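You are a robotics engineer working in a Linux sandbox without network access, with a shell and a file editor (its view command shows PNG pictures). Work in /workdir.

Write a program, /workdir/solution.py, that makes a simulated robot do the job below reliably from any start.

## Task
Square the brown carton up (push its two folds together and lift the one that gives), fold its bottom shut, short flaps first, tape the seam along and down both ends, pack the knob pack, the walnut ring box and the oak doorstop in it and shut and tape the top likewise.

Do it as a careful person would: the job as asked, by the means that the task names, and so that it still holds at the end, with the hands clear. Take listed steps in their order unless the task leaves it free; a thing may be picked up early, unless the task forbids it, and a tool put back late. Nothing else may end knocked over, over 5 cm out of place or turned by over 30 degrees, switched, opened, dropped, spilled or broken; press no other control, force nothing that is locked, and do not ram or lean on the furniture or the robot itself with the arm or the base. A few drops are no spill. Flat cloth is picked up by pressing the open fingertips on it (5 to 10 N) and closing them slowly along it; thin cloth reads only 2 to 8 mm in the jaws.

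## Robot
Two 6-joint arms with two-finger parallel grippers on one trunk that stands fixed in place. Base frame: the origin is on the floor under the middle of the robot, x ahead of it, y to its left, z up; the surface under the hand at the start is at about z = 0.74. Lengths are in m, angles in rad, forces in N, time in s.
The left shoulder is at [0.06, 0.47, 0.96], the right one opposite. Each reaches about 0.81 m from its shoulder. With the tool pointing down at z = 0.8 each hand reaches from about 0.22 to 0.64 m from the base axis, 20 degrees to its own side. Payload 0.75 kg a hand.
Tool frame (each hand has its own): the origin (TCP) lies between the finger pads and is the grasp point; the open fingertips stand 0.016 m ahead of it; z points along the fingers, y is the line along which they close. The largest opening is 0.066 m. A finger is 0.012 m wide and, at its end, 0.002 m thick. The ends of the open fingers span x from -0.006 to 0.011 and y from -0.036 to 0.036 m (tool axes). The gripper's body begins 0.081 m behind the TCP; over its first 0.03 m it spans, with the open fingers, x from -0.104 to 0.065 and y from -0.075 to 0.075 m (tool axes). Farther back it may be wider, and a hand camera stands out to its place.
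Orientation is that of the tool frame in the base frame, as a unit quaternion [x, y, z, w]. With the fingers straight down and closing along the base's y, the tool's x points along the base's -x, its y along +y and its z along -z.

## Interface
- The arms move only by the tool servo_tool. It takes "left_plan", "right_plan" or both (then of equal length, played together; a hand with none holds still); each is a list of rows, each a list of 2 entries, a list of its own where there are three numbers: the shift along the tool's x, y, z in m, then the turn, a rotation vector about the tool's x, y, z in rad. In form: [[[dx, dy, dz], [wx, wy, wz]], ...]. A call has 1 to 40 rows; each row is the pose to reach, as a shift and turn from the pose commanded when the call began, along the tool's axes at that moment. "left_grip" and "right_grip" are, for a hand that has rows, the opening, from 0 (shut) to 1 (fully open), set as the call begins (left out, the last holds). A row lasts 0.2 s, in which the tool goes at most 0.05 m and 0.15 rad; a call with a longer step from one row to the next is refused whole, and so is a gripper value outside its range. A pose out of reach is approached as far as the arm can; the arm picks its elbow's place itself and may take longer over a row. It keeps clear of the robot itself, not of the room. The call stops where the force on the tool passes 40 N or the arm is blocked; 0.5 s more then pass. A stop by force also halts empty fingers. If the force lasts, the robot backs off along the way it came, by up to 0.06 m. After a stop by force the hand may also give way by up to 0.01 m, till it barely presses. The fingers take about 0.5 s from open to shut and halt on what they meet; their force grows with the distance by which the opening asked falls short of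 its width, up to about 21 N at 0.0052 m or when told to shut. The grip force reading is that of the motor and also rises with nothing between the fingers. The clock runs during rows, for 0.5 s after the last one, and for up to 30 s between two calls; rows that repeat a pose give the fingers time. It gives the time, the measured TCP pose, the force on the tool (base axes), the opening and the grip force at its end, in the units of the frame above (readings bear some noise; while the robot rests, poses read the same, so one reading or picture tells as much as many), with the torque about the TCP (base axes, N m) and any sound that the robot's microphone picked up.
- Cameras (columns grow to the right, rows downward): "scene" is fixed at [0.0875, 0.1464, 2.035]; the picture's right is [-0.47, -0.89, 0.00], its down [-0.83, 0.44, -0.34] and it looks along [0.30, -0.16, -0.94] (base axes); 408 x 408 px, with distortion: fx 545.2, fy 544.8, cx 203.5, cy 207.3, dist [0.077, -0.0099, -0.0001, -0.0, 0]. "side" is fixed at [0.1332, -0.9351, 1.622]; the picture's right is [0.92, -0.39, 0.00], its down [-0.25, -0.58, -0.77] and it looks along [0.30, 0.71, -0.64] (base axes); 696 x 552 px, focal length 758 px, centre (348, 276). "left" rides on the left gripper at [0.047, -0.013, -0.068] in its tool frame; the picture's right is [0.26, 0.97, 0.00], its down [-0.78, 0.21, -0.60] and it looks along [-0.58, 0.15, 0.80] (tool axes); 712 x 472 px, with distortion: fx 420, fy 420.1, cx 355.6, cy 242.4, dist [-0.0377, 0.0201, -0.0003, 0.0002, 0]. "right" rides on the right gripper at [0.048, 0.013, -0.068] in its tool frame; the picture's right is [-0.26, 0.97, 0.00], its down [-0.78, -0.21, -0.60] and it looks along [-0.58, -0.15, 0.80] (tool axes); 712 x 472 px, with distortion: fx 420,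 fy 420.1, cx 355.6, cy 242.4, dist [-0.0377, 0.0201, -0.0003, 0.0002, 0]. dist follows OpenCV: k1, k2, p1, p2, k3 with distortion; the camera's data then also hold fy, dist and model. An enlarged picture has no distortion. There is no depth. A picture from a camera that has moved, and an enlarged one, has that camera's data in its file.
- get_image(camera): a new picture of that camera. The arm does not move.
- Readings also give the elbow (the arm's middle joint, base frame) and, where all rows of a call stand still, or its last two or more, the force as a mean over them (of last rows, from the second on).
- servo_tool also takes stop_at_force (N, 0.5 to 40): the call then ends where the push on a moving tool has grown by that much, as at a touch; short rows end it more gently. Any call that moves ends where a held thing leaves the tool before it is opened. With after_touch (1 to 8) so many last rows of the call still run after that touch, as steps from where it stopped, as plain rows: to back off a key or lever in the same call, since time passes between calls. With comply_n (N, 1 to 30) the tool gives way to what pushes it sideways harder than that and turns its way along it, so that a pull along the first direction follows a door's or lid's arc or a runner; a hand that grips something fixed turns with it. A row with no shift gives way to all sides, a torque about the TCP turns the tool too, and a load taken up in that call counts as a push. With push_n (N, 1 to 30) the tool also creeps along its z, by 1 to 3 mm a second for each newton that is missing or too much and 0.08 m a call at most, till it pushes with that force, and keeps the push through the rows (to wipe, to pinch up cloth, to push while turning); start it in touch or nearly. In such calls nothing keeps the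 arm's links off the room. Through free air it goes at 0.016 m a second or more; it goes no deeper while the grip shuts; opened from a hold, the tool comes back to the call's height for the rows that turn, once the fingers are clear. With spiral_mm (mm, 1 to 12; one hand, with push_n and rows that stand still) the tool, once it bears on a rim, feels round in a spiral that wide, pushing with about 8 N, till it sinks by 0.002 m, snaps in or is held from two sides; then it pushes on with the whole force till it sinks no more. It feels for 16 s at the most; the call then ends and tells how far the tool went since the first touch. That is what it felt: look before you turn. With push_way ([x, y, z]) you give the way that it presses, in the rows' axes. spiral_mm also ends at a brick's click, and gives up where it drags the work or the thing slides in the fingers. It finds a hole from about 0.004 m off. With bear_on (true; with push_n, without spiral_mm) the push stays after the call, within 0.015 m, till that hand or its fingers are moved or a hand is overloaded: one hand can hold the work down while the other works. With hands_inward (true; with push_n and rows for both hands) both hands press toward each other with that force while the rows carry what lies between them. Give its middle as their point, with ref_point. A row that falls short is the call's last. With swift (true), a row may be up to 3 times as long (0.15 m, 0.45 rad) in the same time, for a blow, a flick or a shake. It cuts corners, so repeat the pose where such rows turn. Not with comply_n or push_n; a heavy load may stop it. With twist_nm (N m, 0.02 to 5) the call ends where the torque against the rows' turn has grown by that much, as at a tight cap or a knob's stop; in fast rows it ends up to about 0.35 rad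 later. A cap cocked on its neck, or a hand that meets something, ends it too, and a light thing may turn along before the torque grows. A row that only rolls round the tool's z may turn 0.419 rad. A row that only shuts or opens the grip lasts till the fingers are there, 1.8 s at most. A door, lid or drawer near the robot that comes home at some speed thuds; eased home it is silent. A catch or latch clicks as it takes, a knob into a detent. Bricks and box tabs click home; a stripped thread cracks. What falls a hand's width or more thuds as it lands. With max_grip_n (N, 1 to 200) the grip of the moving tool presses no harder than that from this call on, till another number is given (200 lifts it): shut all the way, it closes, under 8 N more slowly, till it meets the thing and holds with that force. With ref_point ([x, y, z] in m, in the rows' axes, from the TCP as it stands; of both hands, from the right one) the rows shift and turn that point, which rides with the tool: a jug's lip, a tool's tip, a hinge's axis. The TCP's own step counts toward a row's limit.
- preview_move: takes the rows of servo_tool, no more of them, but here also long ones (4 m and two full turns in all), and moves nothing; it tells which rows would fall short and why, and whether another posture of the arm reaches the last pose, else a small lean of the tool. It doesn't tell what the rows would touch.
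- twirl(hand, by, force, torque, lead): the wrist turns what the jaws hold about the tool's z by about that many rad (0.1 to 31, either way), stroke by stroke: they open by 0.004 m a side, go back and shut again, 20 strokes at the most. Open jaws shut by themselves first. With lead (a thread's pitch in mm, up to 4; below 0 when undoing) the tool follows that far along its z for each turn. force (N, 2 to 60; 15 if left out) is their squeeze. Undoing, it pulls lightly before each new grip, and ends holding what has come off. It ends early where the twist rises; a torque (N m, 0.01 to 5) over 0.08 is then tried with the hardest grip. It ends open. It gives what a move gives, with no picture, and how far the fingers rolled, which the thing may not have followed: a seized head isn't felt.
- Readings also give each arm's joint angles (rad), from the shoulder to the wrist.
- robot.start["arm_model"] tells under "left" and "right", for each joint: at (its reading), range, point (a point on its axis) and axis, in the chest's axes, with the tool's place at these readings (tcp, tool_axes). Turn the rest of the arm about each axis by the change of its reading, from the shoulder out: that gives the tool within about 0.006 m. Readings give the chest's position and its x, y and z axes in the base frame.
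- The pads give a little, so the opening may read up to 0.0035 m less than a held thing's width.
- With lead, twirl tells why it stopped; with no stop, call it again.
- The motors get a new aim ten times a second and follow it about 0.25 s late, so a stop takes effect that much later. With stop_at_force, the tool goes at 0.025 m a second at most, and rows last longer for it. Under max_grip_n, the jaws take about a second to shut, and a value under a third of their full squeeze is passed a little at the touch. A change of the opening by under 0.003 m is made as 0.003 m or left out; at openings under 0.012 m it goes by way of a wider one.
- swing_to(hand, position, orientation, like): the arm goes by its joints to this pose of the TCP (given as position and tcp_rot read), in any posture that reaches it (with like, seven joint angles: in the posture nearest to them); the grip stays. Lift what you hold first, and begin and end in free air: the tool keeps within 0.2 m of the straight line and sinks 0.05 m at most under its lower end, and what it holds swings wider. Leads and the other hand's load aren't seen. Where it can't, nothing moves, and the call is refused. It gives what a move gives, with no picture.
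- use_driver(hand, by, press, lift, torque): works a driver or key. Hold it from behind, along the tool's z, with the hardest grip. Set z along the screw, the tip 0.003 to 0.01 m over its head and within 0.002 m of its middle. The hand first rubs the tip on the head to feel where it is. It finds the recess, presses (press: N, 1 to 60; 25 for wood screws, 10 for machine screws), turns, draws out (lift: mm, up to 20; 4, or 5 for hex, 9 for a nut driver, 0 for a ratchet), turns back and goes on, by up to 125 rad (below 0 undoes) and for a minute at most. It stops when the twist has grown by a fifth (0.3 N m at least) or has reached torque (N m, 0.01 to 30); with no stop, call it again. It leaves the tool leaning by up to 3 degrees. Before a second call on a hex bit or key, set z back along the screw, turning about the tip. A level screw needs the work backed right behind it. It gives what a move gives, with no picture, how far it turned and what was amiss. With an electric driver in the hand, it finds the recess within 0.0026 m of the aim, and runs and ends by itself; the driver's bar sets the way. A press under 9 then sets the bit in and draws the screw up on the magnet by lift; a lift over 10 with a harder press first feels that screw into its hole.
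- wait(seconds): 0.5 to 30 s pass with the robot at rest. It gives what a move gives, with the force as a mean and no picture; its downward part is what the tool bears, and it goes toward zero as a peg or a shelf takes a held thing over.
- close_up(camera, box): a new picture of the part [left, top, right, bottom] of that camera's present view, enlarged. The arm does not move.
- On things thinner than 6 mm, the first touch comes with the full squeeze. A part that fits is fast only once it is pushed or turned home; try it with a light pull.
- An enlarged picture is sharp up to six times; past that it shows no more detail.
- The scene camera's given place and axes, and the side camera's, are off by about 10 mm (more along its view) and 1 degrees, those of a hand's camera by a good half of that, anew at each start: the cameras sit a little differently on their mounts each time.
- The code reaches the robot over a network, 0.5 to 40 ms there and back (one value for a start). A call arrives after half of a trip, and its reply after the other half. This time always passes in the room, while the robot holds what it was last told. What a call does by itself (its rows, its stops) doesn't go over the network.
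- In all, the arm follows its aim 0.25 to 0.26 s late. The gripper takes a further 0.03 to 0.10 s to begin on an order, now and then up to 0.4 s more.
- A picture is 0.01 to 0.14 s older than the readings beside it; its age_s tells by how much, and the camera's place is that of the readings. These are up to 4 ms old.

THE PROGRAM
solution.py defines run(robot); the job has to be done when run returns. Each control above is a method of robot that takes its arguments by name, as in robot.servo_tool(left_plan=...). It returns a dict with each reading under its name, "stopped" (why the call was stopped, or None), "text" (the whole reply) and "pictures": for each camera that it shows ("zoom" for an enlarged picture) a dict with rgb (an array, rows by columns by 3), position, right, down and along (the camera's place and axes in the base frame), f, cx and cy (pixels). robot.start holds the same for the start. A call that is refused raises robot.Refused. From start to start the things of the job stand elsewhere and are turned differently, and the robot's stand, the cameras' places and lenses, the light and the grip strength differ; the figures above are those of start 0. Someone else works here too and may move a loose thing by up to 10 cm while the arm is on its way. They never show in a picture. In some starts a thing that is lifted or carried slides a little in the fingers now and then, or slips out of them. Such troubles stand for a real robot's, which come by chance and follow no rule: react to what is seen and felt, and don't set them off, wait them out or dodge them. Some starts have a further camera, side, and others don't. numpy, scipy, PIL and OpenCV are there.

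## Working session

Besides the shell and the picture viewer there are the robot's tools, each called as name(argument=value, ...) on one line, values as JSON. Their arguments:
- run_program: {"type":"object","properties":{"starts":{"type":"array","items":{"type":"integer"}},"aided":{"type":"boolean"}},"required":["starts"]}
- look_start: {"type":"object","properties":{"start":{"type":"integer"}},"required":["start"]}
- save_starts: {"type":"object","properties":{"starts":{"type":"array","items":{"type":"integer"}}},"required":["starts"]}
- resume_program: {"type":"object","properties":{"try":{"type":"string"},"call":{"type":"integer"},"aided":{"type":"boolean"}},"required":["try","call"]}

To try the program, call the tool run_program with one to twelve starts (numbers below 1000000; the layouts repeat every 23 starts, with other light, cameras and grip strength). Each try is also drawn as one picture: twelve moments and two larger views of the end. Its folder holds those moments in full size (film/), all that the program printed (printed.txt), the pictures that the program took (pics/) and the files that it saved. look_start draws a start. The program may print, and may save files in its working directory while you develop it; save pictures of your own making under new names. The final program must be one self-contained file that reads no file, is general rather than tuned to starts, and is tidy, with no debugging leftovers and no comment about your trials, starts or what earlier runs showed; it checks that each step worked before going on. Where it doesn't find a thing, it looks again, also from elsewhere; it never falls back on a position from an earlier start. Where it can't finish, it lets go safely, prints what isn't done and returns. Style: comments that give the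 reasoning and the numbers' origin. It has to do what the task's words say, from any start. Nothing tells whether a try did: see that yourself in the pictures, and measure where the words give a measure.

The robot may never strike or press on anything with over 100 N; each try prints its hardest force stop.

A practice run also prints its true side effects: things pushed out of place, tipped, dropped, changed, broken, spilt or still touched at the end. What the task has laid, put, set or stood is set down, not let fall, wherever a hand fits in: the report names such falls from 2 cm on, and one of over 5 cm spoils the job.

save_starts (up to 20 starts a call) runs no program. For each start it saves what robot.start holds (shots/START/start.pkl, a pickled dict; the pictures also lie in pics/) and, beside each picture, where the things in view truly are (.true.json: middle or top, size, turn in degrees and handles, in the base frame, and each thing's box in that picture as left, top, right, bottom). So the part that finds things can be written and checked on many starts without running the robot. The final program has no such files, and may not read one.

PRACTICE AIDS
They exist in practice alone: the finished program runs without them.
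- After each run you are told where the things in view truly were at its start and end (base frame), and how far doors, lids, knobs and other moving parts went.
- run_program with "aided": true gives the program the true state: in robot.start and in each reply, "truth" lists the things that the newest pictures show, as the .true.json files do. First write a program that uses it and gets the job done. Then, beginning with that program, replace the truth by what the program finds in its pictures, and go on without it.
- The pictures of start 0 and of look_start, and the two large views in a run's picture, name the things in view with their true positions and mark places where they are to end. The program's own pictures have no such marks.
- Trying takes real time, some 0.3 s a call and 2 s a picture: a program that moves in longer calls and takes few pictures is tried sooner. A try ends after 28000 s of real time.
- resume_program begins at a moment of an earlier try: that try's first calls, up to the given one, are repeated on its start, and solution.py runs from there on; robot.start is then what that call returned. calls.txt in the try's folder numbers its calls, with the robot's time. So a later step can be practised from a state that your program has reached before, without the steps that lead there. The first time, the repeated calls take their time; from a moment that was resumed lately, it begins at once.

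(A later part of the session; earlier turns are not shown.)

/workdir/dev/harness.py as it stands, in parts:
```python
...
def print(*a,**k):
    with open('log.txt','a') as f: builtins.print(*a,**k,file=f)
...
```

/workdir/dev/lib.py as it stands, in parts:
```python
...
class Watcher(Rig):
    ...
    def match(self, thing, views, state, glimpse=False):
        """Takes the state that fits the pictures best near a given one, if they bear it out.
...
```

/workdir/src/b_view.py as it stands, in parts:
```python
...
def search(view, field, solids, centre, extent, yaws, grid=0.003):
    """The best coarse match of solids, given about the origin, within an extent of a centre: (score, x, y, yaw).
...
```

```bash
cd /workdir/runs; ls 100_start45/pics 100_start45/film 2>&1 | head -3; awk '$1>=776 && $1<=840' 100_start45/trace.txt | cut -c1-190; awk '$1>=776 && $1<=812' 100_start45/log.txt | cut -c1-150
```

```text
ls: cannot access '100_start45/pics': No such file or directory
ls: cannot access '100_start45/film': No such file or directory
776 servo swing<park l [286 576 1045] c[1 1 3] F[1 2 1] w64
777 close zoom<close_view
778 servo swing<approach r [359 -84 934] c[1 3 9] F[-4 -7 -1] w40
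779 close zoom<close_view
780 servo settle<turn_by_flap r [362 -79 922] c[-2 2 5] F[1 1 1] w40
781 servo catch_up<settle r [361 -81 916] c[-3 2 7] F[2 1 1] w40
782 servo settle<turn_by_flap r [360 -81 868] c[-1 3 5] F[0 2 3] w40
783 servo grip<turn_by_flap r [359 -81 868] c[-1 3 6] F[2 -1 6] w2
784 servo settle<turn_by_flap r [301 -29 868] c[4 2 5] F[-6 -7 3] w2 [carton [300 -36 790] 92 t90] [pack [375 -83 763] 3 t0] [box [336 -22 765] 0 t4] [doorstop [357 28 764] -177 t0]
785 servo catch_up<settle r [302 -28 869] c[8 0 4] F[-5 -7 4] w2
786 servo catch_up<settle r [302 -27 868] c[12 -2 5] F[-6 -4 5] w2
787 servo catch_up<settle r [304 -28 868] c[13 -3 4] F[-4 -1 4] w2
788 servo grip<turn_by_flap r [315 -32 867] c[2 1 5] F[0 1 1] w33
789 servo rise<turn_by_flap r [314 -35 924] c[4 4 23] F[-1 0 -2] w33
790 servo swing<park r [207 -593 1028] c[0 3 1] F[2 -2 2] w33
791 close zoom<close_view
792 servo swing<approach l [366 119 931] c[6 -3 9] F[-3 2 0] w0 r [378 -198 935] c[4 5 9] F[-3 -2 0] w0
793 servo swing<approach l [366 119 931] c[6 -3 9] F[-2 2 0] w0 r [374 -184 930] c[3 6 10] F[-4 -2 0] w0
794 close zoom<close_view
795 servo settle<fold_short_flaps l [372 89 892] c[5 -7 9] F[-3 3 0] w0 r [377 -150 892] c[2 7 9] F[-5 -3 -1] w0
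796 servo catch_up<settle l [375 85 893] c[3 -7 8] F[-4 4 0] w0
797 servo fold_along<fold_short_flaps l [380 64 886] c[-7 -21 9] F[-6 16 5] w0 r [378 -130 886] c[-5 20 10] F[-6 -15 6] w0
798 servo catch_up<fold_along l [383 63 885] c[-16 -28 11] F[-7 22 8] w0 r [383 -129 886] c[-12 29 11] F[-7 -21 4] w0
799 servo catch_up<fold_along l [383 64 884] c[-25 -35 14] F[-3 19 5] w0 r [383 -129 886] c[-19 38 13] F[-5 -24 7] w0
800 servo catch_up<fold_along l [383 63 885] c[-35 -42 16] F[1 24 9] w0 r [383 -129 886] c[-25 44 15] F[-3 -26 6] w0
801 servo catch_up<fold_along l [379 64 885] c[-39 -43 18] F[7 19 6] w0 r [383 -128 885] c[-33 43 18] F[6 -18 4] w0
802 servo fold_along<fold_short_flaps l [381 65 885] c[-40 -55 5] F[1 0 4] w0 r [385 -130 885] c[-34 56 5] F[0 -1 0] w0
803 close zoom<shot
804 wait let_go<_dlg
805 servo let_go<_dlg l [378 74 1002] c[3 -1 11] F[0 0 -2] w0 [carton [298 64 790] 88 t90] [pack [372 -4 763] 1 t0] [box [333 61 763] 1 t0] [doorstop [358 112 764] -176 t0]
806 servo let_go<_dlg r [382 -137 1002] c[3 -1 12] F[0 0 -2] w0
807 servo swing<park l [272 573 1036] c[3 1 6] F[3 1 2] w0 r [289 -576 1049] c[-1 -2 2] F[3 -2 2] w0
808 close zoom<close_view
809 close zoom<find
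810 close zoom<close_view
811 servo swing<approach l [300 68 944] c[-1 -2 -1] F[-3 3 -2] w40
812 close zoom<close_view
813 servo settle<turn_by_flap l [302 63 922] c[-5 1 -5] F[0 -1 2] w40
814 servo catch_up<settle l [299 65 915] c[-4 1 -2] F[2 -2 1] w40
815 servo catch_up<settle l [298 66 914] c[-3 0 1] F[2 -3 0] w40
816 servo catch_up<settle l [297 68 914] c[-1 -2 5] F[0 0 -2] w40
817 servo catch_up<settle l [298 66 920] c[0 -2 2] F[-2 3 -2] w40
818 servo settle<turn_by_flap l [301 61 877] c[-3 3 -5] F[0 0 2] w40
819 servo catch_up<settle l [297 67 865] c[-1 1 -1] F[2 -3 1] w40
820 servo grip<turn_by_flap l [298 67 865] c[-2 1 -1] F[1 -1 2] w2
821 servo settle<turn_by_flap l [305 -25 865] c[-4 -3 -2] F[-4 9 0] w2 [carton [304 -28 790] 91 t90] [pack [380 -93 763] 3 t0] [box [339 -30 763] 3 t0] [doorstop [363 22 764] -174 t0]
822 servo catch_up<settle l [304 -28 866] c[-4 -4 0] F[-4 8 0] w2
823 servo grip<turn_by_flap l [303 -30 867] c[-3 -2 -1] F[-4 8 0] w33
824 servo rise<turn_by_flap l [302 -30 939] c[-2 -2 2] F[-3 6 -2] w33
825 servo swing<park l [174 557 1020] c[1 4 4] F[2 1 2] w33
826 close zoom<close_view
827 servo swing<approach l [368 123 939] c[4 -5 1] F[-4 3 0] w0 r [376 -179 938] c[2 3 2] F[-3 -3 0] w0
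828 close zoom<close_view
829 servo settle<fold_short_flaps l [376 87 896] c[1 -3 -2] F[-4 3 0] w0 r [377 -144 893] c[2 1 2] F[-4 -4 0] w0
830 servo catch_up<settle l [377 86 896] c[-2 -1 -4] F[0 1 1] w0
831 servo catch_up<settle l [375 86 892] c[-3 0 -3] F[1 -1 2] w0
832 servo fold_along<fold_short_flaps l [376 69 883] c[-10 -17 -1] F[-6 16 5] w0 r [381 -124 888] c[-7 16 1] F[-5 -13 5] w0
833 servo catch_up<fold_along l [381 69 883] c[-17 -27 3] F[-6 21 4] w0 r [383 -125 887] c[-12 23 1] F[-5 -18 7] w0
834 servo catch_up<fold_along l [383 68 883] c[-25 -35 7] F[-4 23 2] w0 r [384 -125 887] c[-19 31 2] F[-4 -21 7] w0
835 servo catch_up<fold_along l [383 68 883] c[-33 -43 10] F[-6 30 3] w0 r [386 -125 887] c[-28 38 2] F[-5 -26 10] w0
836 servo catch_up<fold_along l [382 68 883] c[-40 -43 14] F[3 24 4] w0 r [387 -125 887] c[-37 43 3] F[-1 -28 13] w0
837 servo fold_along<fold_short_flaps l [383 68 884] c[-40 -55 0] F[1 1 4] w0 r [389 -126 887] c[-38 55 -10] F[-1 -1 2] w0
838 close zoom<shot
839 wait let_go<_dlg
840 servo let_go<_dlg l [380 79 1003] c[2 -2 11] F[0 -1 -3] w0 [carton [301 66 790] 88 t90] [pack [375 -3 764] 1 t0] [box [336 62 762] 1 t0] [doorstop [362 115 765] -177 t0]
777 see carton [360 -16] [ 0 -3  0  4  9  6] 0.87 1.00 | ([0.366, -0.081], 180.0)
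779 see carton [360 -17] [0 1 1 1 8 6] 0.95 0.54 | ([0.366, -0.081], 180.0)
791 see carton [371 -31] [-89  -3   0   1   9   1] 0.85 1.00 | ([0.303, -0.034], 91.0)
794 see carton [371 -32] [-89  -3   1   0   8   1] 0.92 1.00 | ([0.303, -0.034], 91.0)
801 15 : 309 -35 790 91 90 W 87.1 bb90 fb90 lb90 rb90 bt8 lt3 rt3 | l -6 -9 2 w0 | r -8 9 2 w0
802 STOP stopped in row 5 (left hand): the force on the tool passed its limit at 48 N (the readings are from after the 
802 PLAY stopped in row 5 (left hand): the force on the tool passed its limit at 48 N (the readings are from after the stop); the commanded
802 FAIL shut>fold_short_flaps>fold_along : stopped in row 5 (left hand): the force on the tool passed its limit at 48 N (the readings are from 
808 see carton [363 -23] [-92  -4   0   6  -4   2] 0.39 1.00 | ([0.298, 0.064], 88.0)
810 see carton [365  64] [-91  -3   3   2   9   2] 0.96 1.00 | ([0.298, 0.064], 88.0)
812 see carton [365  64] [-91  -3   4   2  10   2] 0.97 0.84 | ([0.298, 0.064], 88.0)
```

```bash
cd /workdir/runs; for d in 099_* 100_*; do echo $d $(grep -E "^[0-9]+ (15|35) :" $d/log.txt | sed 's/|.*//' | grep -oE "^[0-9]+ [0-9]+|(bt|ft|bb|fb)-?[0-9]+" | grep -vE "bb9|fb9|bb89|fb89" | tr '\n' ' ' | sed -E 's/[0-9]+ (15|35) /\/\1 /g') ; done; awk '$1>=617 && $1<=776' 100_start45/log.txt | grep -E "carton|:" | cut -c1-130
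```

```text
099_start28 /15 /15 /35 /15 /35
099_start32 /15 /15 /35 /15 /35
099_start38 /15 /15 /35 /15 /35
099_start39 /15 /15 /35 /15 /35
099_start40 /15 /15 /35 /15 /35
099_start41 /15 /15 /35 /15 /35
099_start42 /15 /15 /35 /15 /35
099_start43 /15 /15 /35
099_start44 /15 /15 /35 /15 /35
099_start45
099_start46 /15 /15 /35 /15 /35
099_start47 /15 /15 /35 /15 bb88 /35 bb88
100_start28 /15 /15 /35 /15 /35
100_start32 /15 /15 /35 /15 /35
100_start38 /15 /15 /35 /15 /35
100_start42 /15 /15 /35 /15 /35
100_start43 /15 /15 /35 /15 /35
100_start45 /15 /15 /35 /15 bt8 /15 bt8 /15 bt8 /15 bt8
100_start48 /15 /15 /35 /15 /35
100_start49 /15 /15 /35 /15 /35
100_start50 /15 /15 /35 /15 /35
100_start51 /15 /15 /35 /15 /35
100_start52 /15 /15 /35 /15 /35
100_start53 /15 /15 /35 /15 /35
618 see carton [358 -38] [-31   3  90  83  63  57] 0.94 1.00 | ([0.321, -0.092], -31.0)
624 see carton [359 -38] [-31   3  91  77  60  55] 0.92 1.00 | ([0.321, -0.092], -31.0)
631 see carton [374 -29] [ 1  3 78 80 63 53] 0.90 1.00 | ([0.371, -0.094], 0.0)
640 see carton [374 -29] [ 1  3 68 72 60 49] 0.89 1.00 | ([0.371, -0.094], 0.0)
645 clamped : 383 -93 854 -1 90 W 87.1 bb90 fb90 lb90 rb90 bt9 | l -16 -16 0 w24 | r -13 14 -1 w23
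646 rolled : 391 -93 800 179 90 W 87.1 bb90 fb90 lb90 rb90 bt9 | l -18 -15 3 w24 | r -14 14 4 w23
650 see carton [384 -28] [ 1 -3  3 -3 10  9] 0.64 1.00 | ([0.386, -0.093], -179.0)
652 see carton [384 -29] [ 1 -2  3 -3  9  0] 0.74 1.00 | ([0.386, -0.093], -179.0)
653 see carton [384 -28] [ 1 -3  3 -3  9 -1] 0.69 1.00 | ([0.386, -0.093], -179.0)
655 see carton [384 -28] [ 1 -3  2 -2  9 -1] 0.73 1.00 | ([0.386, -0.093], -179.0)
662 see carton [384 -29] [ 1 -3  2 -1  9 -1] 0.97 0.66 | ([0.386, -0.093], -179.0)
672 see carton [362 -16] [ 0 -3 -2  2  8  1] 0.93 1.00 | ([0.366, -0.081], 180.0)
690 see carton [362 -16] [0 0 1 2 9 1] 0.91 0.60 | ([0.366, -0.081], 180.0)
695 stow : 366 -81 790 180 90 W 87.1 bb90 fb90 lb90 rb90 bt9 | l -1 0 4 w24 | r 0 -1 3 w48
696 stow : 366 -81 790 180 90 W 87.1 bb90 fb90 lb90 rb90 bt9 | l -1 0 4 w24 | r 0 1 3 w48
697 stow : 366 -81 790 180 90 W 87.1 bb90 fb90 lb90 rb90 bt9 | l -1 0 4 w24 | r -2 0 0 w48
698 stow : 366 -81 790 180 90 W 87.1 bb90 fb90 lb90 rb90 bt9 | l -1 0 4 w24 | r 0 1 1 w48
700 packed : 366 -81 790 180 90 W 87.1 bb90 fb90 lb90 rb90 bt9 | l -1 0 4 w24 | r 2 -5 14 w60
702 see carton [360 -16] [ 0 -2  0  4  9  6] 0.87 1.00 | ([0.366, -0.081], 180.0)
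722 see carton [361 -16] [0 0 1 4 9 8] 0.94 0.54 | ([0.366, -0.081], 180.0)
730 stow : 366 -81 790 180 90 W 87.1 bb90 fb90 lb90 rb90 bt9 | l 0 1 -4 w37 | r -1 1 5 w60
732 stow : 366 -81 790 180 90 W 87.1 bb90 fb90 lb90 rb90 bt9 | l 2 1 0 w37 | r -1 1 5 w60
734 stow : 366 -81 790 180 90 W 87.1 bb90 fb90 lb90 rb90 bt9 | l 1 0 1 w37 | r -1 1 5 w60
736 stow : 366 -81 790 180 90 W 87.1 bb90 fb90 lb90 rb90 bt9 | l 0 0 2 w37 | r -1 1 5 w60
738 packed : 366 -81 790 180 90 W 87.1 bb90 fb90 lb90 rb90 bt9 | l -2 5 15 w48 | r -1 0 5 w60
740 see carton [360 -16] [ 0 -2 -4  4  9  6] 0.78 1.00 | ([0.366, -0.081], 180.0)
756 see carton [360 -13] [-3 -5  0  4  9  0] 0.82 0.67 | 
764 stow : 366 -81 790 180 90 W 87.1 bb90 fb90 lb90 rb90 bt9 | l 1 0 -2 w53 | r -1 1 5 w60
766 stow : 366 -81 790 180 90 W 87.1 bb90 fb90 lb90 rb90 bt9 | l -2 1 -1 w53 | r -1 1 5 w60
771 stow : 366 -81 790 180 90 W 87.1 bb90 fb90 lb90 rb90 bt9 | l 0 1 -4 w53 | r -1 1 5 w60
773 stow : 366 -81 790 180 90 W 87.1 bb90 fb90 lb90 rb90 bt9 | l 1 -1 1 w53 | r -1 1 5 w60
775 packed : 366 -81 790 180 90 W 87.1 bb90 fb90 lb90 rb90 bt9 | l 1 5 12 w64 | r -1 1 5 w60
```

```bash
cd /workdir; cat src/h_flip.py src/k_pack.py
```

```text
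# ---------------------------------------------------------------------------- standing and turning

# The long flaps' creases over the table: bottom up the carton stands on its top flaps, upright on its shut bottom.
RIM_BOTTOM_UP, RIM_UPRIGHT = FLAP + WALL, WALL + 0.004


class Turner(Squarer):
    """Stands the tube up, turns it on the table and turns it over."""

    def expect(self, pose, rim, short=0.0, long=0.0):
        """Takes it that the carton now stands at a pose, with its upper flaps at these angles."""
        self.rim, self.flaps = rim, (short, short, long, long)
        self.carton = Thing("carton", partial(standing_shape, rim), 180, (*pose[:2, 3], yaw_of(pose), 0, *self.flaps),
                            [3, 5, 5, 8, 8])
        self.carton.seen = self.carton.known = True

    def find_standing(self):
        self.park()
        self.carton.state[4:] = self.flaps
        self.find(self.carton)

    def tube(self):
        """The middle of the lying tube, with x toward its top."""
        return self.carton.facing(-90) @ shift(HALF_WIDTH * cos(self.carton.state[3]), 0, 0.068) @ turn_z(90)

    def push_out(self):
        """Pushes the tube away by the edge of its upper flap, with two fingers, which also lines it up."""
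        def hand(x, up=0.0, yaw=0.0):
            return shift(*place(self.tube(), (x - 0.121, 0, 0.051 + up))) @ turn_z(yaw) @ DOWN

        self.find(self.carton)
        if self.tube()[0, 3] > TUBE_X - 0.008 and abs(yaw_of(self.tube())) < 12:
            return
        arm = self.left if self.tube()[1, 3] > 0 else self.right
        self.close_in(self.carton, lambda: {arm: [hand(-0.025, 0.09), hand(-0.02)]}, grip=1.0)
        self.settle({arm: hand(-0.02, yaw=yaw_of(self.tube()))}, within=0.004)
        end = shift(max(TUBE_X - self.tube()[0, 3], 0.015)) @ hand(0)
        self.settle({arm: [hand(0, yaw=yaw_of(self.tube())), end]}, within=0.004, step=0.012)
        self.move({arm: [shift(-0.02) @ end, shift(-0.03, 0, 0.08) @ end]})
        self.carton.state[0] += end[0, 3] - hand(0)[0, 3]
        self.park()
        self.find(self.carton)
        if self.tube()[0, 3] < TUBE_X - 0.012:
            raise Failed("the tube lies too near the robot's stand")

    def flap_pinches(self, tube, back=0.0, splay=0.0):
        """The hands on the two short bottom flaps, which they may bend out a little to stay within reach.

        They slope by 28 degrees: less would meet the robot's stand at first, more would be out of reach in the end.
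        """
        return {arm: tube @ shift(-WALL / 2, arm.side * 0.096) @ turn_z(-arm.side * splay)
                @ shift(-0.024 - back, 0, -0.0035) @ turn_y(-62) @ DOWN for arm in self.arms}

    def stand_up(self):
        """Takes the lying tube by its short bottom flaps and stands it on its top flaps."""
        def carried(angle, lift=0.025):
            """The tube on its way, with its lowest edge `lift` over the table."""
            pose = blend(self.tube(), on_table(*WORK), angle / 90)
            pose[2, 3] = TABLE + 0.114 * sin(angle) + 0.068 * cos(angle) + lift
            return pose @ turn_y(angle)

        def plan():
            self.push_out()
            poses = [self.flap_pinches(shift(z=z) @ self.tube(), 0.06) for z in (0.11, 0.03)]
            return together(poses + [self.flap_pinches(carried(a), splay=a / 6) for a in (0, 30, 60, 90)])

        self.close_in(self.carton, plan, grip=0.6)
        self.settle(self.flap_pinches(shift(z=0.025) @ self.tube(), 0.055), within=0.003)
        self.settle(self.flap_pinches(self.tube()), step=0.015, within=0.004)
        self.grip(self.arms, 0)
        if not all(0.0005 < arm.width < 0.008 for arm in self.arms):
            raise Failed("the flaps are not between the fingers")
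        self.debug("pinched")
        self.move(together([self.flap_pinches(carried(a), splay=a / 6) for a in range(0, 91, 5)]))
        self.debug("carried")
        self.learn(self.arms)
        self.move(together([self.flap_pinches(carried(90, -0.002), splay=splay) for splay in (15, 0)]), step=0.006)
        self.grip(self.arms, 0.033)
        self.move({arm: shift(0, arm.side * 0.005, 0.06) @ arm.goal @ turn_y(-28) for arm in self.arms})
        self.expect(on_table(*WORK, -90), RIM_BOTTOM_UP)
        self.find_standing()

    def in_place(self, target, slack, lengthwise=1.0):
        off = inv(target) @ self.carton.facing(yaw_of(target))
        return np.hypot(off[0, 3] / lengthwise, off[1, 3]) < 0.008 * slack and abs(yaw_of(off)) < 4 * slack

    def turn_path(self, target):
        start = self.carton.facing((self.carton.state[2] + 135) % 180 - 135)
        return [start] + interpolate({0: start}, {0: [target]}, 0.015, 0.08)[0]

    def swept(self, target):
        return [place(pose, self.carton.shape(0)[0]) for pose in self.turn_path(target)[1:]]

    def turn_by_flap(self, target, slack=1.0):
        """Pinches a long flap and slides the carton to a pose; with the right hand and upright, where that reaches."""
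        def pinches(way, up=0.0):
            (_, side, tilt), path = way, self.turn_path(target)
            lean = self.carton.state[7 if side * cos(yaw_of(path[0]) - self.carton.state[2]) < 0 else 6]
            return [pose @ shift(0, side * (HALF_WIDTH - 0.03 * sin(lean)), self.rim + 0.028 + up) @ turn_y(tilt) @ DOWN
                    for pose in path]

        def plan(way):
            return {way[0]: [pinches(way, 0.075)[0], *pinches(way), pinches(way, 0.075)[-1]]}

        free = [arm for arm in (self.right, self.left) if not arm.load]
        ways = [(arm, side, tilt) for tilt in (0, -20, 20) for side in (-1, 1) for arm in free]
        for _ in range(4):
            self.find_standing()
            if self.in_place(target, slack):
                return
            if len(free) == 2:
                self.make_room(self.swept(target))
            arm, *_ = way = self.in_reach(plan, ways)
            self.close_in(self.carton, partial(plan, way), grip=0.6)
            self.settle({arm: pinches(way, 0.05)[0]}, within=0.003)
            self.settle({arm: pinches(way)[0]}, step=0.015, within=0.003)
            self.grip([arm], 0)
            self.settle({arm: pinches(way)}, step=0.015, turn=0.08, within=0.003)
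            self.grip([arm], 0.033)
            self.rise([arm], 0.075)
            self.carton.state[:3] = *target[:2, 3], yaw_of(target)
            slack = max(slack, 1.5)
        raise Failed("the carton does not turn")

    def turn_by_walls(self, target):
        """Slides the carton between the open left hand and the shut right one: three points that fix its yaw.

        The right hand keeps coming from the right, since its wrist would go straight if it turned along.
        The left one reaches farther if it tilts along its wall and both take the carton nearer to its end.
        """
        def hands(pose, tilt, gap=0.0, up=0.0):
            left, right = (pose @ shift(-0.001 * tilt, arm.side * (0.075 + gap), self.rim - 0.032 + up) for arm in self.arms)
            return {self.left: left @ turn_y(-tilt) @ self.left.leaning(40, 90),
                    self.right: shift(*right[:3, 3]) @ turn_z(10) @ self.right.leaning(40, 90)}

        def plan(tilt):
            path = self.turn_path(target)
            return together([hands(path[0], tilt, 0.02, 0.09)] + [hands(pose, tilt) for pose in path])

        for slack in (1.0, 1.5, 1.5, 2.0):
            self.find_standing()
            if self.in_place(target, slack, lengthwise=2.0):     # the fingers slip along the walls
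                return
            self.make_room(self.swept(target))
            tilt = self.in_reach(plan, (0, 10, 20, 30, 40))
            self.close_in(self.carton, partial(plan, tilt), grip={self.left: 1.0, self.right: 0.0})
            path = self.turn_path(target)
            self.settle(hands(path[0], tilt, 0.016), within=0.003)
            self.move(hands(path[0], tilt, -0.009), step=0.008)
            self.move(together([hands(pose, tilt, -0.009) for pose in path]), step=0.01)
            self.move(together([hands(path[-1], tilt, 0.02), hands(path[-1], tilt, 0.05, 0.11)]))
            self.carton.state[:3] = *target[:2, 3], yaw_of(target)
        raise Failed("the carton does not turn")

    def turn_over(self):
        """Clamps the carton between the ends of both hands' pads, near its centre of mass, and rolls the wrists."""
        def hands(height, angle=0.0, gap=0.0):
            middle = self.carton.facing(0) @ shift(z=height) @ turn_y(90 - angle)
            return {arm: middle @ shift(0, arm.side * (0.069 + gap)) @ arm.leaning(90, -90) @ shift(x=-0.0035)
                    for arm in self.arms}

        def rolled(angle):
            return hands(0.014 + 0.099 * sin(angle) + max(0.088 * cos(angle), -0.074 * cos(angle)), angle, -0.015)

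        def plan():
            self.turn_by_walls(on_table(*WORK))
            self.make_room(STANDING_ROOM)
            return together([hands(0.21, gap=0.045), hands(0.088)] + [rolled(a) for a in range(0, 181, 30)])

        self.close_in(self.carton, plan, grip=0.35)
        self.settle(hands(0.12, gap=0.022), within=0.004)
        self.settle(hands(0.090, gap=0.012))
        self.move(hands(0.090, gap=-0.015), step=0.006)
        self.debug("clamped")
        self.move(together([rolled(angle) for angle in range(0, 181, 5)]), step=0.015, turn=0.1)
        self.debug("rolled")
        self.move(hands(0.076, 180, -0.015), step=0.005)
        self.move(together([hands(0.085, 180, 0.03), hands(0.24, 180, 0.1)]), step=0.015)
        self.expect(self.carton.facing(0), RIM_UPRIGHT)
        self.find_standing()


# ----------------------------------------------------------------------------------------- packing

# Where the fingertips let each item go along the seam, how the hand leans for that, and how high the item then is.
# The finger rail just fits between the short flaps, so the hand leans to reach toward the ends.
STOWAGE = {"knob pack": (0.048, 20, 0.018), "oak doorstop": (-0.048, -20, 0.018), "walnut ring box": (-0.003, 0, 0.008)}
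FLOOR = 0.008


class Packer(Taper):
    """Lays the items side by side across the upright carton."""

    def stow_path(self, arm, item, grip):
        """The hand's poses from over the carton down to where it lets go.

        The item goes in at the middle. Lower down it moves close to the far long wall, which makes room for the
        hand's camera on the near side and brings the hand's bulky side clear of the far flap.
        """
        along, lean, high = STOWAGE[item.name]
        nominal = turn_y(-PACK_TILT) @ DOWN
        grip = turn_z(90 * round(yaw_of(nominal @ inv(grip)) / 90)) @ grip
        off_centre = grip[0, 3]

        def hand(share, across, up):
            tip = (share * along, -arm.side * across, FLOOR + grip[2, 3] + up)
            return self.carton.facing(0) @ shift(*tip) @ turn_y(-share * lean) @ turn_z(-90 * arm.side) @ nominal

        aside = min(0.048, off_centre + 0.060 - np.vstack(item.shape())[:, 0].max())
        return [hand(0, off_centre - 0.03, 0.20), hand(0, off_centre, 0.175), hand(0, off_centre, 0.135),
                hand(0, aside, 0.085), hand(1, aside, 0.06), hand(1, aside, high)]

    def packing_ways(self, item):
        return self.ways(item, item.pose, self.in_the_way_of(item), leans=())

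    def gets_at(self, item, carton):
        """Whether the item could be taken for packing, at once or after being set elsewhere, with the carton at a pose."""
        state, self.carton.state = self.carton.state, np.r_[carton[:2, 3], 0, self.carton.state[3:]]
        result = any(self.packing_ways(item)) or self.plan_move(item, [])
        self.carton.state = state
        return result

    def pack(self, item):
        def choose():
            aside = PACKING_PLACE @ shift(y=-0.14 if item.state[1] > -0.06 else 0.08)
            if not self.gets_at(item, self.carton.facing(0)) and self.gets_at(item, aside):
                self.turn_by_flap(aside, slack=2.5)     # the other hand slides it back
            self.rearrange(lambda other: other is item and not any(self.packing_ways(item)), [])
            return next(self.packing_ways(item)), None

        self.packing = False
        self.turn_by_flap(PACKING_PLACE, slack=1.25)
        self.packing = True
        self.find(item)
        arm, grip, _ = self.pick(item, choose)
        if not self.in_place(PACKING_PLACE, slack=2.5):
            self.turn_by_flap(PACKING_PLACE, slack=1.25)
        arm.busy = True
        self.close_in(self.carton, lambda: {arm: self.stow_path(arm, item, grip)})
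        path = self.stow_path(arm, item, self.check_hold(arm, item, grip))
        self.settle({arm: path[1]})
        for pose in path[2:]:
            self.settle({arm: pose}, step=0.01, turn=0.08, within=0.003)
            self.debug("stow")
        if arm.width < item.width - 0.007:
            raise Failed(f"the {item.name} is no longer in the hand")
        self.grip([arm], item.width + 0.01)
        arm.load, arm.busy = [], False
        self.items.remove(item)
        self.move({arm: path[-2::-1]}, step=0.015)
        self.debug("packed")
        self.park(arm)
```

```bash
cd /workdir/runs; awk '$1>=286 && $1<=306' 100_start45/trace.txt | cut -c1-170; awk '$1>=270 && $1<=345' 100_start45/log.txt | cut -c1-130; echo; grep -A16 -m1 "press<fold_long" 100_start42/trace.txt | cut -c1-170
```

```text
286 servo catch_up<fold_along r [337 -63 940] c[7 9 12] F[-9 -15 3] w0
287 servo fold_along<fold_long_flaps l [419 43 903] c[-27 -27 15] F[6 7 0] w66 r [343 -54 924] c[7 9 9] F[-8 -14 5] w0 [carton [338 -76 861] -34 t94]
288 servo press<fold_long_flaps r [346 -50 910] c[3 3 -4] F[-7 -10 15] w0
289 servo settle<fold_long_flaps l [416 44 938] c[-9 -11 26] F[3 2 -2] w66
290 servo catch_up<settle l [413 39 953] c[-14 -13 24] F[2 2 -2] w66
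291 servo catch_up<settle l [412 37 957] c[-18 -14 20] F[9 -2 0] w66
292 servo catch_up<settle l [410 39 954] c[-19 -16 19] F[10 0 1] w66
293 servo fold_along<fold_long_flaps l [352 -14 954] c[2 -1 11] F[2 -3 1] w66 r [348 -45 910] c[2 0 -3] F[-4 -4 9] w0
294 servo catch_up<fold_along l [382 8 953] c[5 -2 7] F[-8 5 2] w66
295 servo catch_up<fold_along l [384 5 952] c[10 3 4] F[-9 5 5] w66
296 servo catch_up<fold_along l [384 5 952] c[15 8 0] F[-7 2 7] w66
297 servo catch_up<fold_along l [384 5 953] c[17 12 -4] F[0 -4 11] w66
298 servo fold_along<fold_long_flaps l [378 -6 947] c[16 12 -14] F[-8 1 15] w66 r [350 -42 913] c[-1 -3 -5] F[-1 0 8] w0
299 servo catch_up<fold_along l [380 -2 934] c[14 11 -12] F[-1 -5 13] w66 [carton [354 -51 854] -34 t92]
300 servo fold_along<fold_long_flaps l [380 -3 934] c[12 8 -31] F[-3 5 29] w66 r [350 -45 905] c[-1 -1 2] F[1 -1 6] w0
301 servo catch_up<fold_along l [381 -3 935] c[3 -1 -44] F[-1 1 2] w66
302 close zoom<shot
303 wait let_go<_dlg
304 servo let_go<_dlg l [393 10 1073] c[-1 2 -1] F[-4 3 -2] w66
305 servo let_go<_dlg r [344 -54 1058] c[-1 0 8] F[-1 -2 -2] w0
306 servo swing<park l [255 424 1099] c[2 -4 1] F[2 2 2] w66 r [258 -637 1041] c[-3 1 4] F[2 -2 2] w0
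278 see carton [363 -42] [-36   3  71  74   3  -4] 0.93 1.00 | ([0.317, -0.096], -36.0)
280 see carton [363 -42] [-36   4  59  64   3  -4] 0.92 1.00 | ([0.317, -0.096], -36.0)
284 20 : 323 -91 861 -36 93 W 87.0 fb14 lb89 rb89 | l -5 -5 2 w66 | r 1 1 3 w0
286 45 : 336 -78 870 -34 98 W 87.0 bb5 fb17 lb89 rb89 bt6 | l -22 -20 4 w66 | r -2 -1 -1 w0
287 70 : 338 -76 861 -34 94 W 87.0 bb5 fb53 lb89 rb89 bt14 | l -22 -20 4 w66 | r -1 1 0 w0
288 one : 339 -73 854 -34 90 W 87.0 bb4 fb83 lb89 rb89 bt4 | l -21 -20 4 w66 | r -1 0 -1 w0
297 20 : 343 -67 854 -34 90 W 87.4 bb14 fb77 lb89 rb89 bt6 ft-5 | l 5 5 -4 w66 | r -5 -6 -3 w0
299 45 : 354 -51 854 -34 92 W 87.2 bb45 fb61 lb89 rb89 bt20 | l -1 -1 1 w66 | r -5 -6 3 w0
301 STOP stopped in row 2 (left hand): the force on the tool passed its limit at 44 N (the readings are from after the 
301 PLAY stopped in row 2 (left hand): the force on the tool passed its limit at 44 N (the readings are from after the stop); the 
301 FAIL shut>fold_long_flaps>fold_along>catch_up : stopped in row 2 (left hand): the force on the tool passed its limit at 44 N (
307 see carton [365 -40] [-37  -1  78  80  56  71] 0.25 1.00 | ([0.356, -0.051], -33.0)
309 see carton [396   1] [-33   3  73  77  64  48] 0.90 1.00 | ([0.356, -0.051], -33.0)
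310 see knob p [ 574 -289] [-58] 1.00 1.00 | ([0.572, -0.288], -58.0)
311 see oak do [492 184] [-89] 1.00 1.00 | ([0.492, 0.185], -89.0)
312 see walnut [576 190] [21] 0.99 1.00 | ([0.576, 0.191], -159.0)
315 see carton [396   1] [-33   3  59  70  65  45] 0.92 1.00 | ([0.356, -0.051], -33.0)
322 see carton [360 -34] [-35   4  84  78  65  44] 0.93 1.00 | ([0.318, -0.085], -35.0)
324 see carton [360 -34] [-35   3  84  71  63  45] 0.91 1.00 | ([0.318, -0.085], -35.0)
330 20 : 314 -89 854 -36 90 W 87.0 bb22 fb48 lb89 rb89 bt8 | l 7 6 -3 w66 | r 2 -2 3 w0
331 45 : 314 -90 854 -36 90 W 87.0 bb22 fb50 lb89 rb89 bt8 | l 7 6 -1 w66 | r 2 -1 3 w0
333 70 : 316 -88 854 -36 90 W 87.0 bb22 fb72 lb89 rb89 bt9 | l 4 5 -1 w66 | r 1 -1 3 w0
334 one : 317 -86 854 -36 90 W 87.0 bb22 fb90 lb90 rb90 bt11 | l 1 3 -1 w66 | r 1 -1 1 w0
340 20 : 318 -85 854 -36 91 W 87.0 bb22 fb90 lb90 rb90 bt12 | l 1 2 -2 w66 | r 0 -2 0 w0
345 45 : 318 -85 854 -36 90 W 87.1 bb40 fb90 lb90 rb90 bt12 | l -4 -4 5 w66 | r 0 -2 1 w0

312 servo press<fold_long_flaps r [342 -47 907] c[2 1 -2] F[-6 -7 12] w0
313 servo settle<fold_long_flaps l [397 35 944] c[3 -1 26] F[-1 0 -3] w66
314 servo catch_up<settle l [404 40 957] c[3 -1 20] F[-2 1 -3] w66
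315 servo catch_up<settle l [405 40 958] c[3 -1 16] F[-1 0 -1] w66
316 servo catch_up<settle l [406 39 956] c[2 0 13] F[3 -2 0] w66
317 servo fold_along<fold_long_flaps l [393 19 951] c[-23 -18 10] F[4 6 1] w66 r [342 -46 907] c[2 1 0] F[-3 -3 11] w0
318 servo catch_up<fold_along l [388 14 947] c[-25 -17 12] F[7 1 2] w66
319 servo fold_along<fold_long_flaps l [381 3 938] c[-25 -16 5] F[5 4 4] w66 r [343 -45 908] c[2 0 -1] F[-3 -4 10] w0
320 servo catch_up<fold_along l [378 -1 935] c[-27 -15 6] F[8 2 5] w66
321 servo fold_along<fold_long_flaps l [373 -9 922] c[-22 -11 -1] F[3 4 7] w66 r [343 -45 908] c[1 0 -2] F[-3 -4 11] w0
322 servo catch_up<fold_along l [371 -10 917] c[-24 -11 2] F[8 -1 6] w66
323 servo catch_up<fold_along l [367 -10 914] c[-22 -10 8] F[10 -4 5] w66
324 servo catch_up<fold_along l [364 -9 914] c[-17 -10 13] F[2 2 2] w66
325 servo catch_up<fold_along l [362 -9 920] c[-11 -11 12] F[-2 5 0] w66
326 servo fold_long_flaps<shut l [362 -12 911] c[-5 -5 1] F[1 2 6] w66 r [343 -47 907] c[2 2 3] F[-3 -4 6] w0
327 close zoom<close_view
328 servo settle<fold_long_flaps l [342 -43 932] c[-2 -4 10] F[-4 3 3] w66
```

```bash
cd /workdir/runs; python3 - <<'E'
import re,glob
for d in sorted(glob.glob('099_*')+glob.glob('100_*')):
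    L=[l for l in open(d+'/log.txt') if re.match(r'\d+ (20|45|70|one|shut) :',l)]
    out=[]
    for l in L:
        t=l.split(); m=re.search(r'\| l (-?\d+) (-?\d+) (-?\d+) w\d+ \| r (-?\d+) (-?\d+)',l)
        if t[1]=='20' and (not out or out[-1].startswith('S')): x0,y0=int(t[3]),int(t[4]); out.append('/')
        lat=lambda x,y:round(.59*x+.81*y)
        if t[1] in('one','shut'): out.append(('O' if t[1]=='one' else 'S')+str(lat(int(t[3])-x0,int(t[4])-y0)))
        else:
            first=not any(o.startswith('O') for o in out[len(out)-out[::-1].index('/'):])
            out.append(str(lat(int(m[1]),int(m[2])) if first else lat(int(m[4]),int(m[5]))))
    print(d,' '.join(out[:30]))
E
```

```text
Traceback (most recent call last):
  File "<stdin>", line 11, in <module>
ValueError: '/' is not in list
```

```bash
cd /workdir/runs; python3 - <<'E'
import re,glob
for d in sorted(glob.glob('099_*')+glob.glob('100_*')):
    L=[l for l in open(d+'/log.txt') if re.match(r'\d+ (20|45|70|one|shut) :',l)]
    out=[]; first=None
    for l in L:
        t=l.split(); m=re.search(r'\| l (-?\d+) (-?\d+) (-?\d+) w\d+ \| r (-?\d+) (-?\d+)',l)
        if t[1]=='20' and first is None: x0,y0=int(t[3]),int(t[4]); out.append('/'); first=True
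        if first is None: continue
        lat=lambda x,y:round(.59*x+.81*y)
        if t[1] in('one','shut'): out.append(('O' if t[1]=='one' else 'S')+str(lat(int(t[3])-x0,int(t[4])-y0))); first=False if t[1]=='one' else None
        else: out.append(str(lat(int(m[1]),int(m[2])) if first else lat(int(m[4]),int(m[5]))))
    print(d,' '.join(out[:18]))
E
awk '$1>=279 && $1<=286' 100_start45/trace.txt | cut -c1-170
```

```text
099_start28 / -8 -8 -8 O1 -1 -1 -1 S1 / -6 -6 -5 O1 1 1 0 S1
099_start32 / -9 -9 -8 O3 0 0 0 S2 / -4 -4 -4 O-1 0 0 0 S-1
099_start38 / -7 -7 -6 O2 0 -2 -2 S5 / 9 10 10 O4 -4 -4 -2 S4
099_start39 / -8 -11 -11 O5 -2 -2 -2 S5 / -2 -1 -2 O-2 0 0 0 S-2
099_start40 / -8 -8 -8 O1 0 0 0 S3 / -2 -2 -1 O-2 -1 -1 -1 S-2
099_start41 / -9 -10 -11 O3 0 0 -1 S3 / -6 -6 -6 O1 1 1 1 S1
099_start42 / -9 -16 -16 O10 1 1 1 S12 / 7 7 7 O2 -3 -3 -3 S4
099_start43 / -8 -10 -10 O4 1 0 0 S4
099_start44 / -8 -21 -22 O15 -4 -5 -5 S7 / -5 -5 -5 O0 0 -1 -1 S0
099_start45 
099_start46 / -8 -10 -10 O4 0 0 -1 S6 / -4 -4 -4 O-1 -2 -2 -2 S-1
099_start47 / -8 -14 -13 O8 -3 -2 -3 S8 / -2 -2 -2 O0 1 0 -1 S4
100_start28 / -7 -8 -8 O4 -2 -2 -2 S4 / -1 -1 -1 O-4 -1 -1 -2 S-4
100_start32 / -8 -8 -9 O2 -1 -1 -1 S2 / -3 -2 -2 O-1 0 0 0 S-1
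100_start38 / -7 -9 -9 O3 1 0 0 S4 / -4 -4 -4 O-1 2 2 2 S-1
100_start42 / -4 -4 -4 O1 -1 -1 -1 S4 / -1 -1 -1 O-4 -1 -1 -1 S-4
100_start43 / -7 -8 -8 O2 -1 -1 -1 S4 / -3 -3 -3 O1 1 2 1 S1
100_start45 / -7 -29 -29 O24 -8 -8 0 0 0 O1 -2 -2 -2 S1 / 10 10
100_start48 / -5 -5 -5 O3 1 1 1 S3 / -2 -2 -1 O-1 2 1 1 S0
100_start49 / -6 -6 -6 O1 -1 -1 -1 S2 / -4 -4 -4 O-1 -1 -1 -1 S-1
100_start50 / -9 -12 -12 O4 -1 -1 -1 S6 / -1 -1 -1 O-2 0 0 -1 S-2
100_start51 / -9 -9 -8 O1 0 0 0 S1 / -3 -4 -3 O1 0 0 0 S1
100_start52 / -8 -12 -12 O6 -2 -2 -2 S4 / -2 -2 -2 O0 1 1 0 S0
100_start53 / -3 -3 -2 O0 0 -1 -1 S1 / 0 0 1 O-3 1 1 -1 S-3
279 servo swing<approach l [432 74 987] c[-1 -4 12] F[-6 4 -1] w66 r [281 -138 994] c[2 2 10] F[-2 -2 -1] w0
280 close zoom<close_view
281 servo settle<fold_long_flaps l [408 36 910] c[-1 -3 8] F[2 -1 2] w66 r [299 -108 958] c[6 3 9] F[-2 -4 -1] w0
282 servo catch_up<settle r [302 -107 956] c[6 3 10] F[-3 -3 0] w0
283 servo settle<fold_long_flaps l [399 23 909] c[-2 -4 9] F[2 -1 1] w66 r [312 -93 956] c[5 2 10] F[-3 -5 -1] w0
284 servo fold_along<fold_long_flaps l [403 28 905] c[-15 -16 14] F[6 5 0] w66 r [324 -79 949] c[7 6 12] F[-8 -10 1] w0 [carton [323 -91 861] -36 t93]
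285 servo fold_along<fold_long_flaps l [416 39 903] c[-26 -26 15] F[4 10 0] w66 r [331 -71 932] c[9 10 13] F[-9 -15 4] w0 [carton [333 -81 867] -34 t96]
286 servo catch_up<fold_along r [337 -63 940] c[7 9 12] F[-9 -15 3] w0
```

```bash
cd /workdir/runs; awk '($1>=405 && $1<=425)||($1>=752 && $1<=775)||($1>=935 && $1<=960)||($1>=1060 && $1<=1125)' 100_start52/log.txt | grep -v "^[0-9]* see" | cut -c1-150; awk '$1>=762 && $1<=773' 100_start52/trace.txt | cut -c1-150
```

```text
412 hold seat [ 0 -1 -2  1  0  0] 0.59 ['0.064', '0.022']
415 roll -118 -10 76 true [-116 4 -15] own [-114 5 -8] tw -2 sw -1 C 368 -33 -36 fl 0 lead 1 6 21 d0
417 roll -111 -10 76 true [-108 -2 -40] own [-97 5 -20] tw -7 sw -3 C 371 -37 -36 fl 0 lead 1 6 21 d8
419 roll -111 -42 76 true [-108 1 -66] own [-96 5 -42] tw -8 sw -2 C 371 -37 -36 fl 0 lead 1 6 17 d10
420 roll -165 70 25 true [-191 -3 43] own [-167 3 49] tw -7 sw -2 C 371 -37 -36 fl 0 lead 1 6 17 d0
423 roll -60 110 0 true [-78 1 96] own [-66 2 95] tw -3 sw -1 C 375 -34 -35 fl 0 lead 1 6 17 d0
752 roll -122 5 66 true [-121 6 6] own [-119 7 9] tw -1 sw -0 C 366 -43 -35 fl 0 lead 2 14 28 d0
761 hold seat [-2  0  0 -2  1  6] 0.73 ['0.064', '0.022']
765 roll -118 -10 66 true [-112 5 2] own [-121 3 -10] tw 5 sw 1 C 366 -43 -35 fl 0 lead -4 4 14 d0
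767 roll -111 -10 66 true [-110 5 4] own [-119 1 -9] tw 5 sw 1 C 369 -46 -36 fl 0 lead -4 4 14 d0
771 PLAY row 1 (row 1: the arm would meet the robot's body; short by 0.003 m and 0.0 rad)
771 FAIL shut>lay_tape>roll>catch_up : row 1 (row 1: the arm would meet the robot's body; short by 0.003 m and 0.0 rad)
940 roll 90 16 -5 true [132 -7 -44] own [132 -7 -23] tw 0 sw 0 C 368 -36 -35 fl 1 lead 7 42 40 d10
946 roll 52 16 0 true [109 -5 -50] own [108 -5 -28] tw 0 sw -0 C 368 -36 -35 fl 1 lead 7 42 40 d10
957 roll -20 16 5 true [109 2 -46] own [64 3 -25] tw 12 sw 0 C 363 -33 -36 fl 1 lead 7 42 40 d10
958 PLAY row 2 (row 2: the arm can't take that pose from this posture; short by 0.003 m and 0.017 rad)
958 FAIL shut>lay_tape>roll : row 2 (row 2: the arm can't take that pose from this posture; short by 0.003 m and 0.017 rad)
1060 roll 121 -37 -60 true [110 1 -43] own [111 1 -39] tw 1 sw 0 C 358 -29 -35 fl 2 lead 33 -4 -5 d0
1062 hold seat [ 0  0 -1  1  0 -1] 0.73 ['0.066', '0.022']
1065 roll 120 -11 -62 true [112 2 -15] own [114 1 -12] tw 1 sw 0 C 358 -29 -35 fl 2 lead 39 -4 8 d0
1067 roll 111 -11 -62 true [109 0 -15] own [110 1 -12] tw 1 sw -0 C 358 -29 -35 fl 2 lead 39 -4 8 d0
1068 roll 121 -11 -62 true [117 1 -3] own [118 2 -1] tw 1 sw -0 C 358 -29 -35 fl 2 lead 39 -4 8 d0
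1070 hold seat [0 0 0 0 0 0] 0.75 ['0.066', '0.022']
1073 roll 94 27 -5 true [89 -2 25] own [91 -1 25] tw -1 sw -0 C 358 -29 -35 fl 2 lead 34 0 6 d0
1075 hold seat [1 0 0 0 0 0] 0.72 ['0.066', '0.022']
1076 roll 90 24 -5 true [86 0 23] own [87 0 23] tw -0 sw -0 C 358 -29 -35 fl 2 lead 34 0 6 d0
1078 roll 90 16 -5 true [84 -2 14] own [87 -1 13] tw -1 sw -0 C 358 -29 -35 fl 2 lead 34 3 6 d3
1080 roll 52 16 0 true [50 -3 14] own [55 0 13] tw -1 sw -1 C 358 -29 -35 fl 2 lead 34 3 6 d2
1093 roll -20 16 5 true [-28 -2 14] own [-24 -1 14] tw -1 sw -0 C 358 -29 -35 fl 2 lead 28 12 6 d2
1095 roll -90 16 15 true [-102 -2 12] own [-98 0 14] tw -1 sw -1 C 358 -29 -35 fl 1 lead 28 12 6 d1
1097 roll -122 5 66 true [-130 4 5] own [-126 6 11] tw -2 sw -0 C 358 -29 -35 fl 1 lead 29 6 -6 d0
1104 hold seat [-1 -1  1  1  1  2] 0.73 ['0.064', '0.022']
1107 roll -118 -10 66 true [-123 7 -15] own [-122 4 -11] tw -1 sw 1 C 358 -29 -35 fl 1 lead 33 5 1 d0
1109 roll -111 -10 66 true [-114 4 -34] own [-100 0 -13] tw -7 sw 2 C 360 -32 -36 fl 1 lead 33 6 1 d10
1111 roll -111 -42 66 true [-115 6 -66] own [-100 2 -44] tw -7 sw 2 C 361 -32 -36 fl 1 lead 33 5 -10 d10
1112 roll -165 70 25 true [-196 -2 47] own [-171 -5 56] tw -7 sw 2 C 361 -32 -36 fl 1 lead 33 5 -10 d0
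1115 roll -60 110 0 true [-72 5 96] own [-64 -2 98] tw -2 sw 2 C 358 -28 -35 fl 1 lead 33 4 -10 d0
1122 hold seat [ 2  0 -1 -1 -4  2] 0.77 ['0.066', '0.022']
762 close zoom<close_view
763 servo roll<lay_tape r [152 128 947] c[0 2 17] F[1 1 -2] w22
764 servo catch_up<roll r [149 126 938] c[-3 1 15] F[1 -1 -2] w22 [gun [185 91 939] -34 t90]
765 servo catch_up<roll r [145 125 934] c[-3 1 16] F[0 -1 -1] w22
766 servo roll<lay_tape r [145 123 930] c[32 -9 18] F[-8 10 -2] w22
767 servo roll<lay_tape r [149 122 934] c[31 -8 18] F[-7 10 -1] w22
768 servo roll<lay_tape r [145 125 924] c[35 -11 -4] F[-8 4 8] w22 [gun [180 90 928] -34 t91]
769 servo roll<lay_tape r [140 125 909] c[41 -13 -9] F[-7 4 8] w24 [gun [174 92 918] -34 t90]
770 servo catch_up<roll r [138 125 904] c[42 -15 -12] F[-8 7 9] w24
771 servo catch_up<roll r [138 124 902] c[40 -17 -14] F[-8 5 11] w24
772 close zoom<shot
773 wait let_go<_dlg
```

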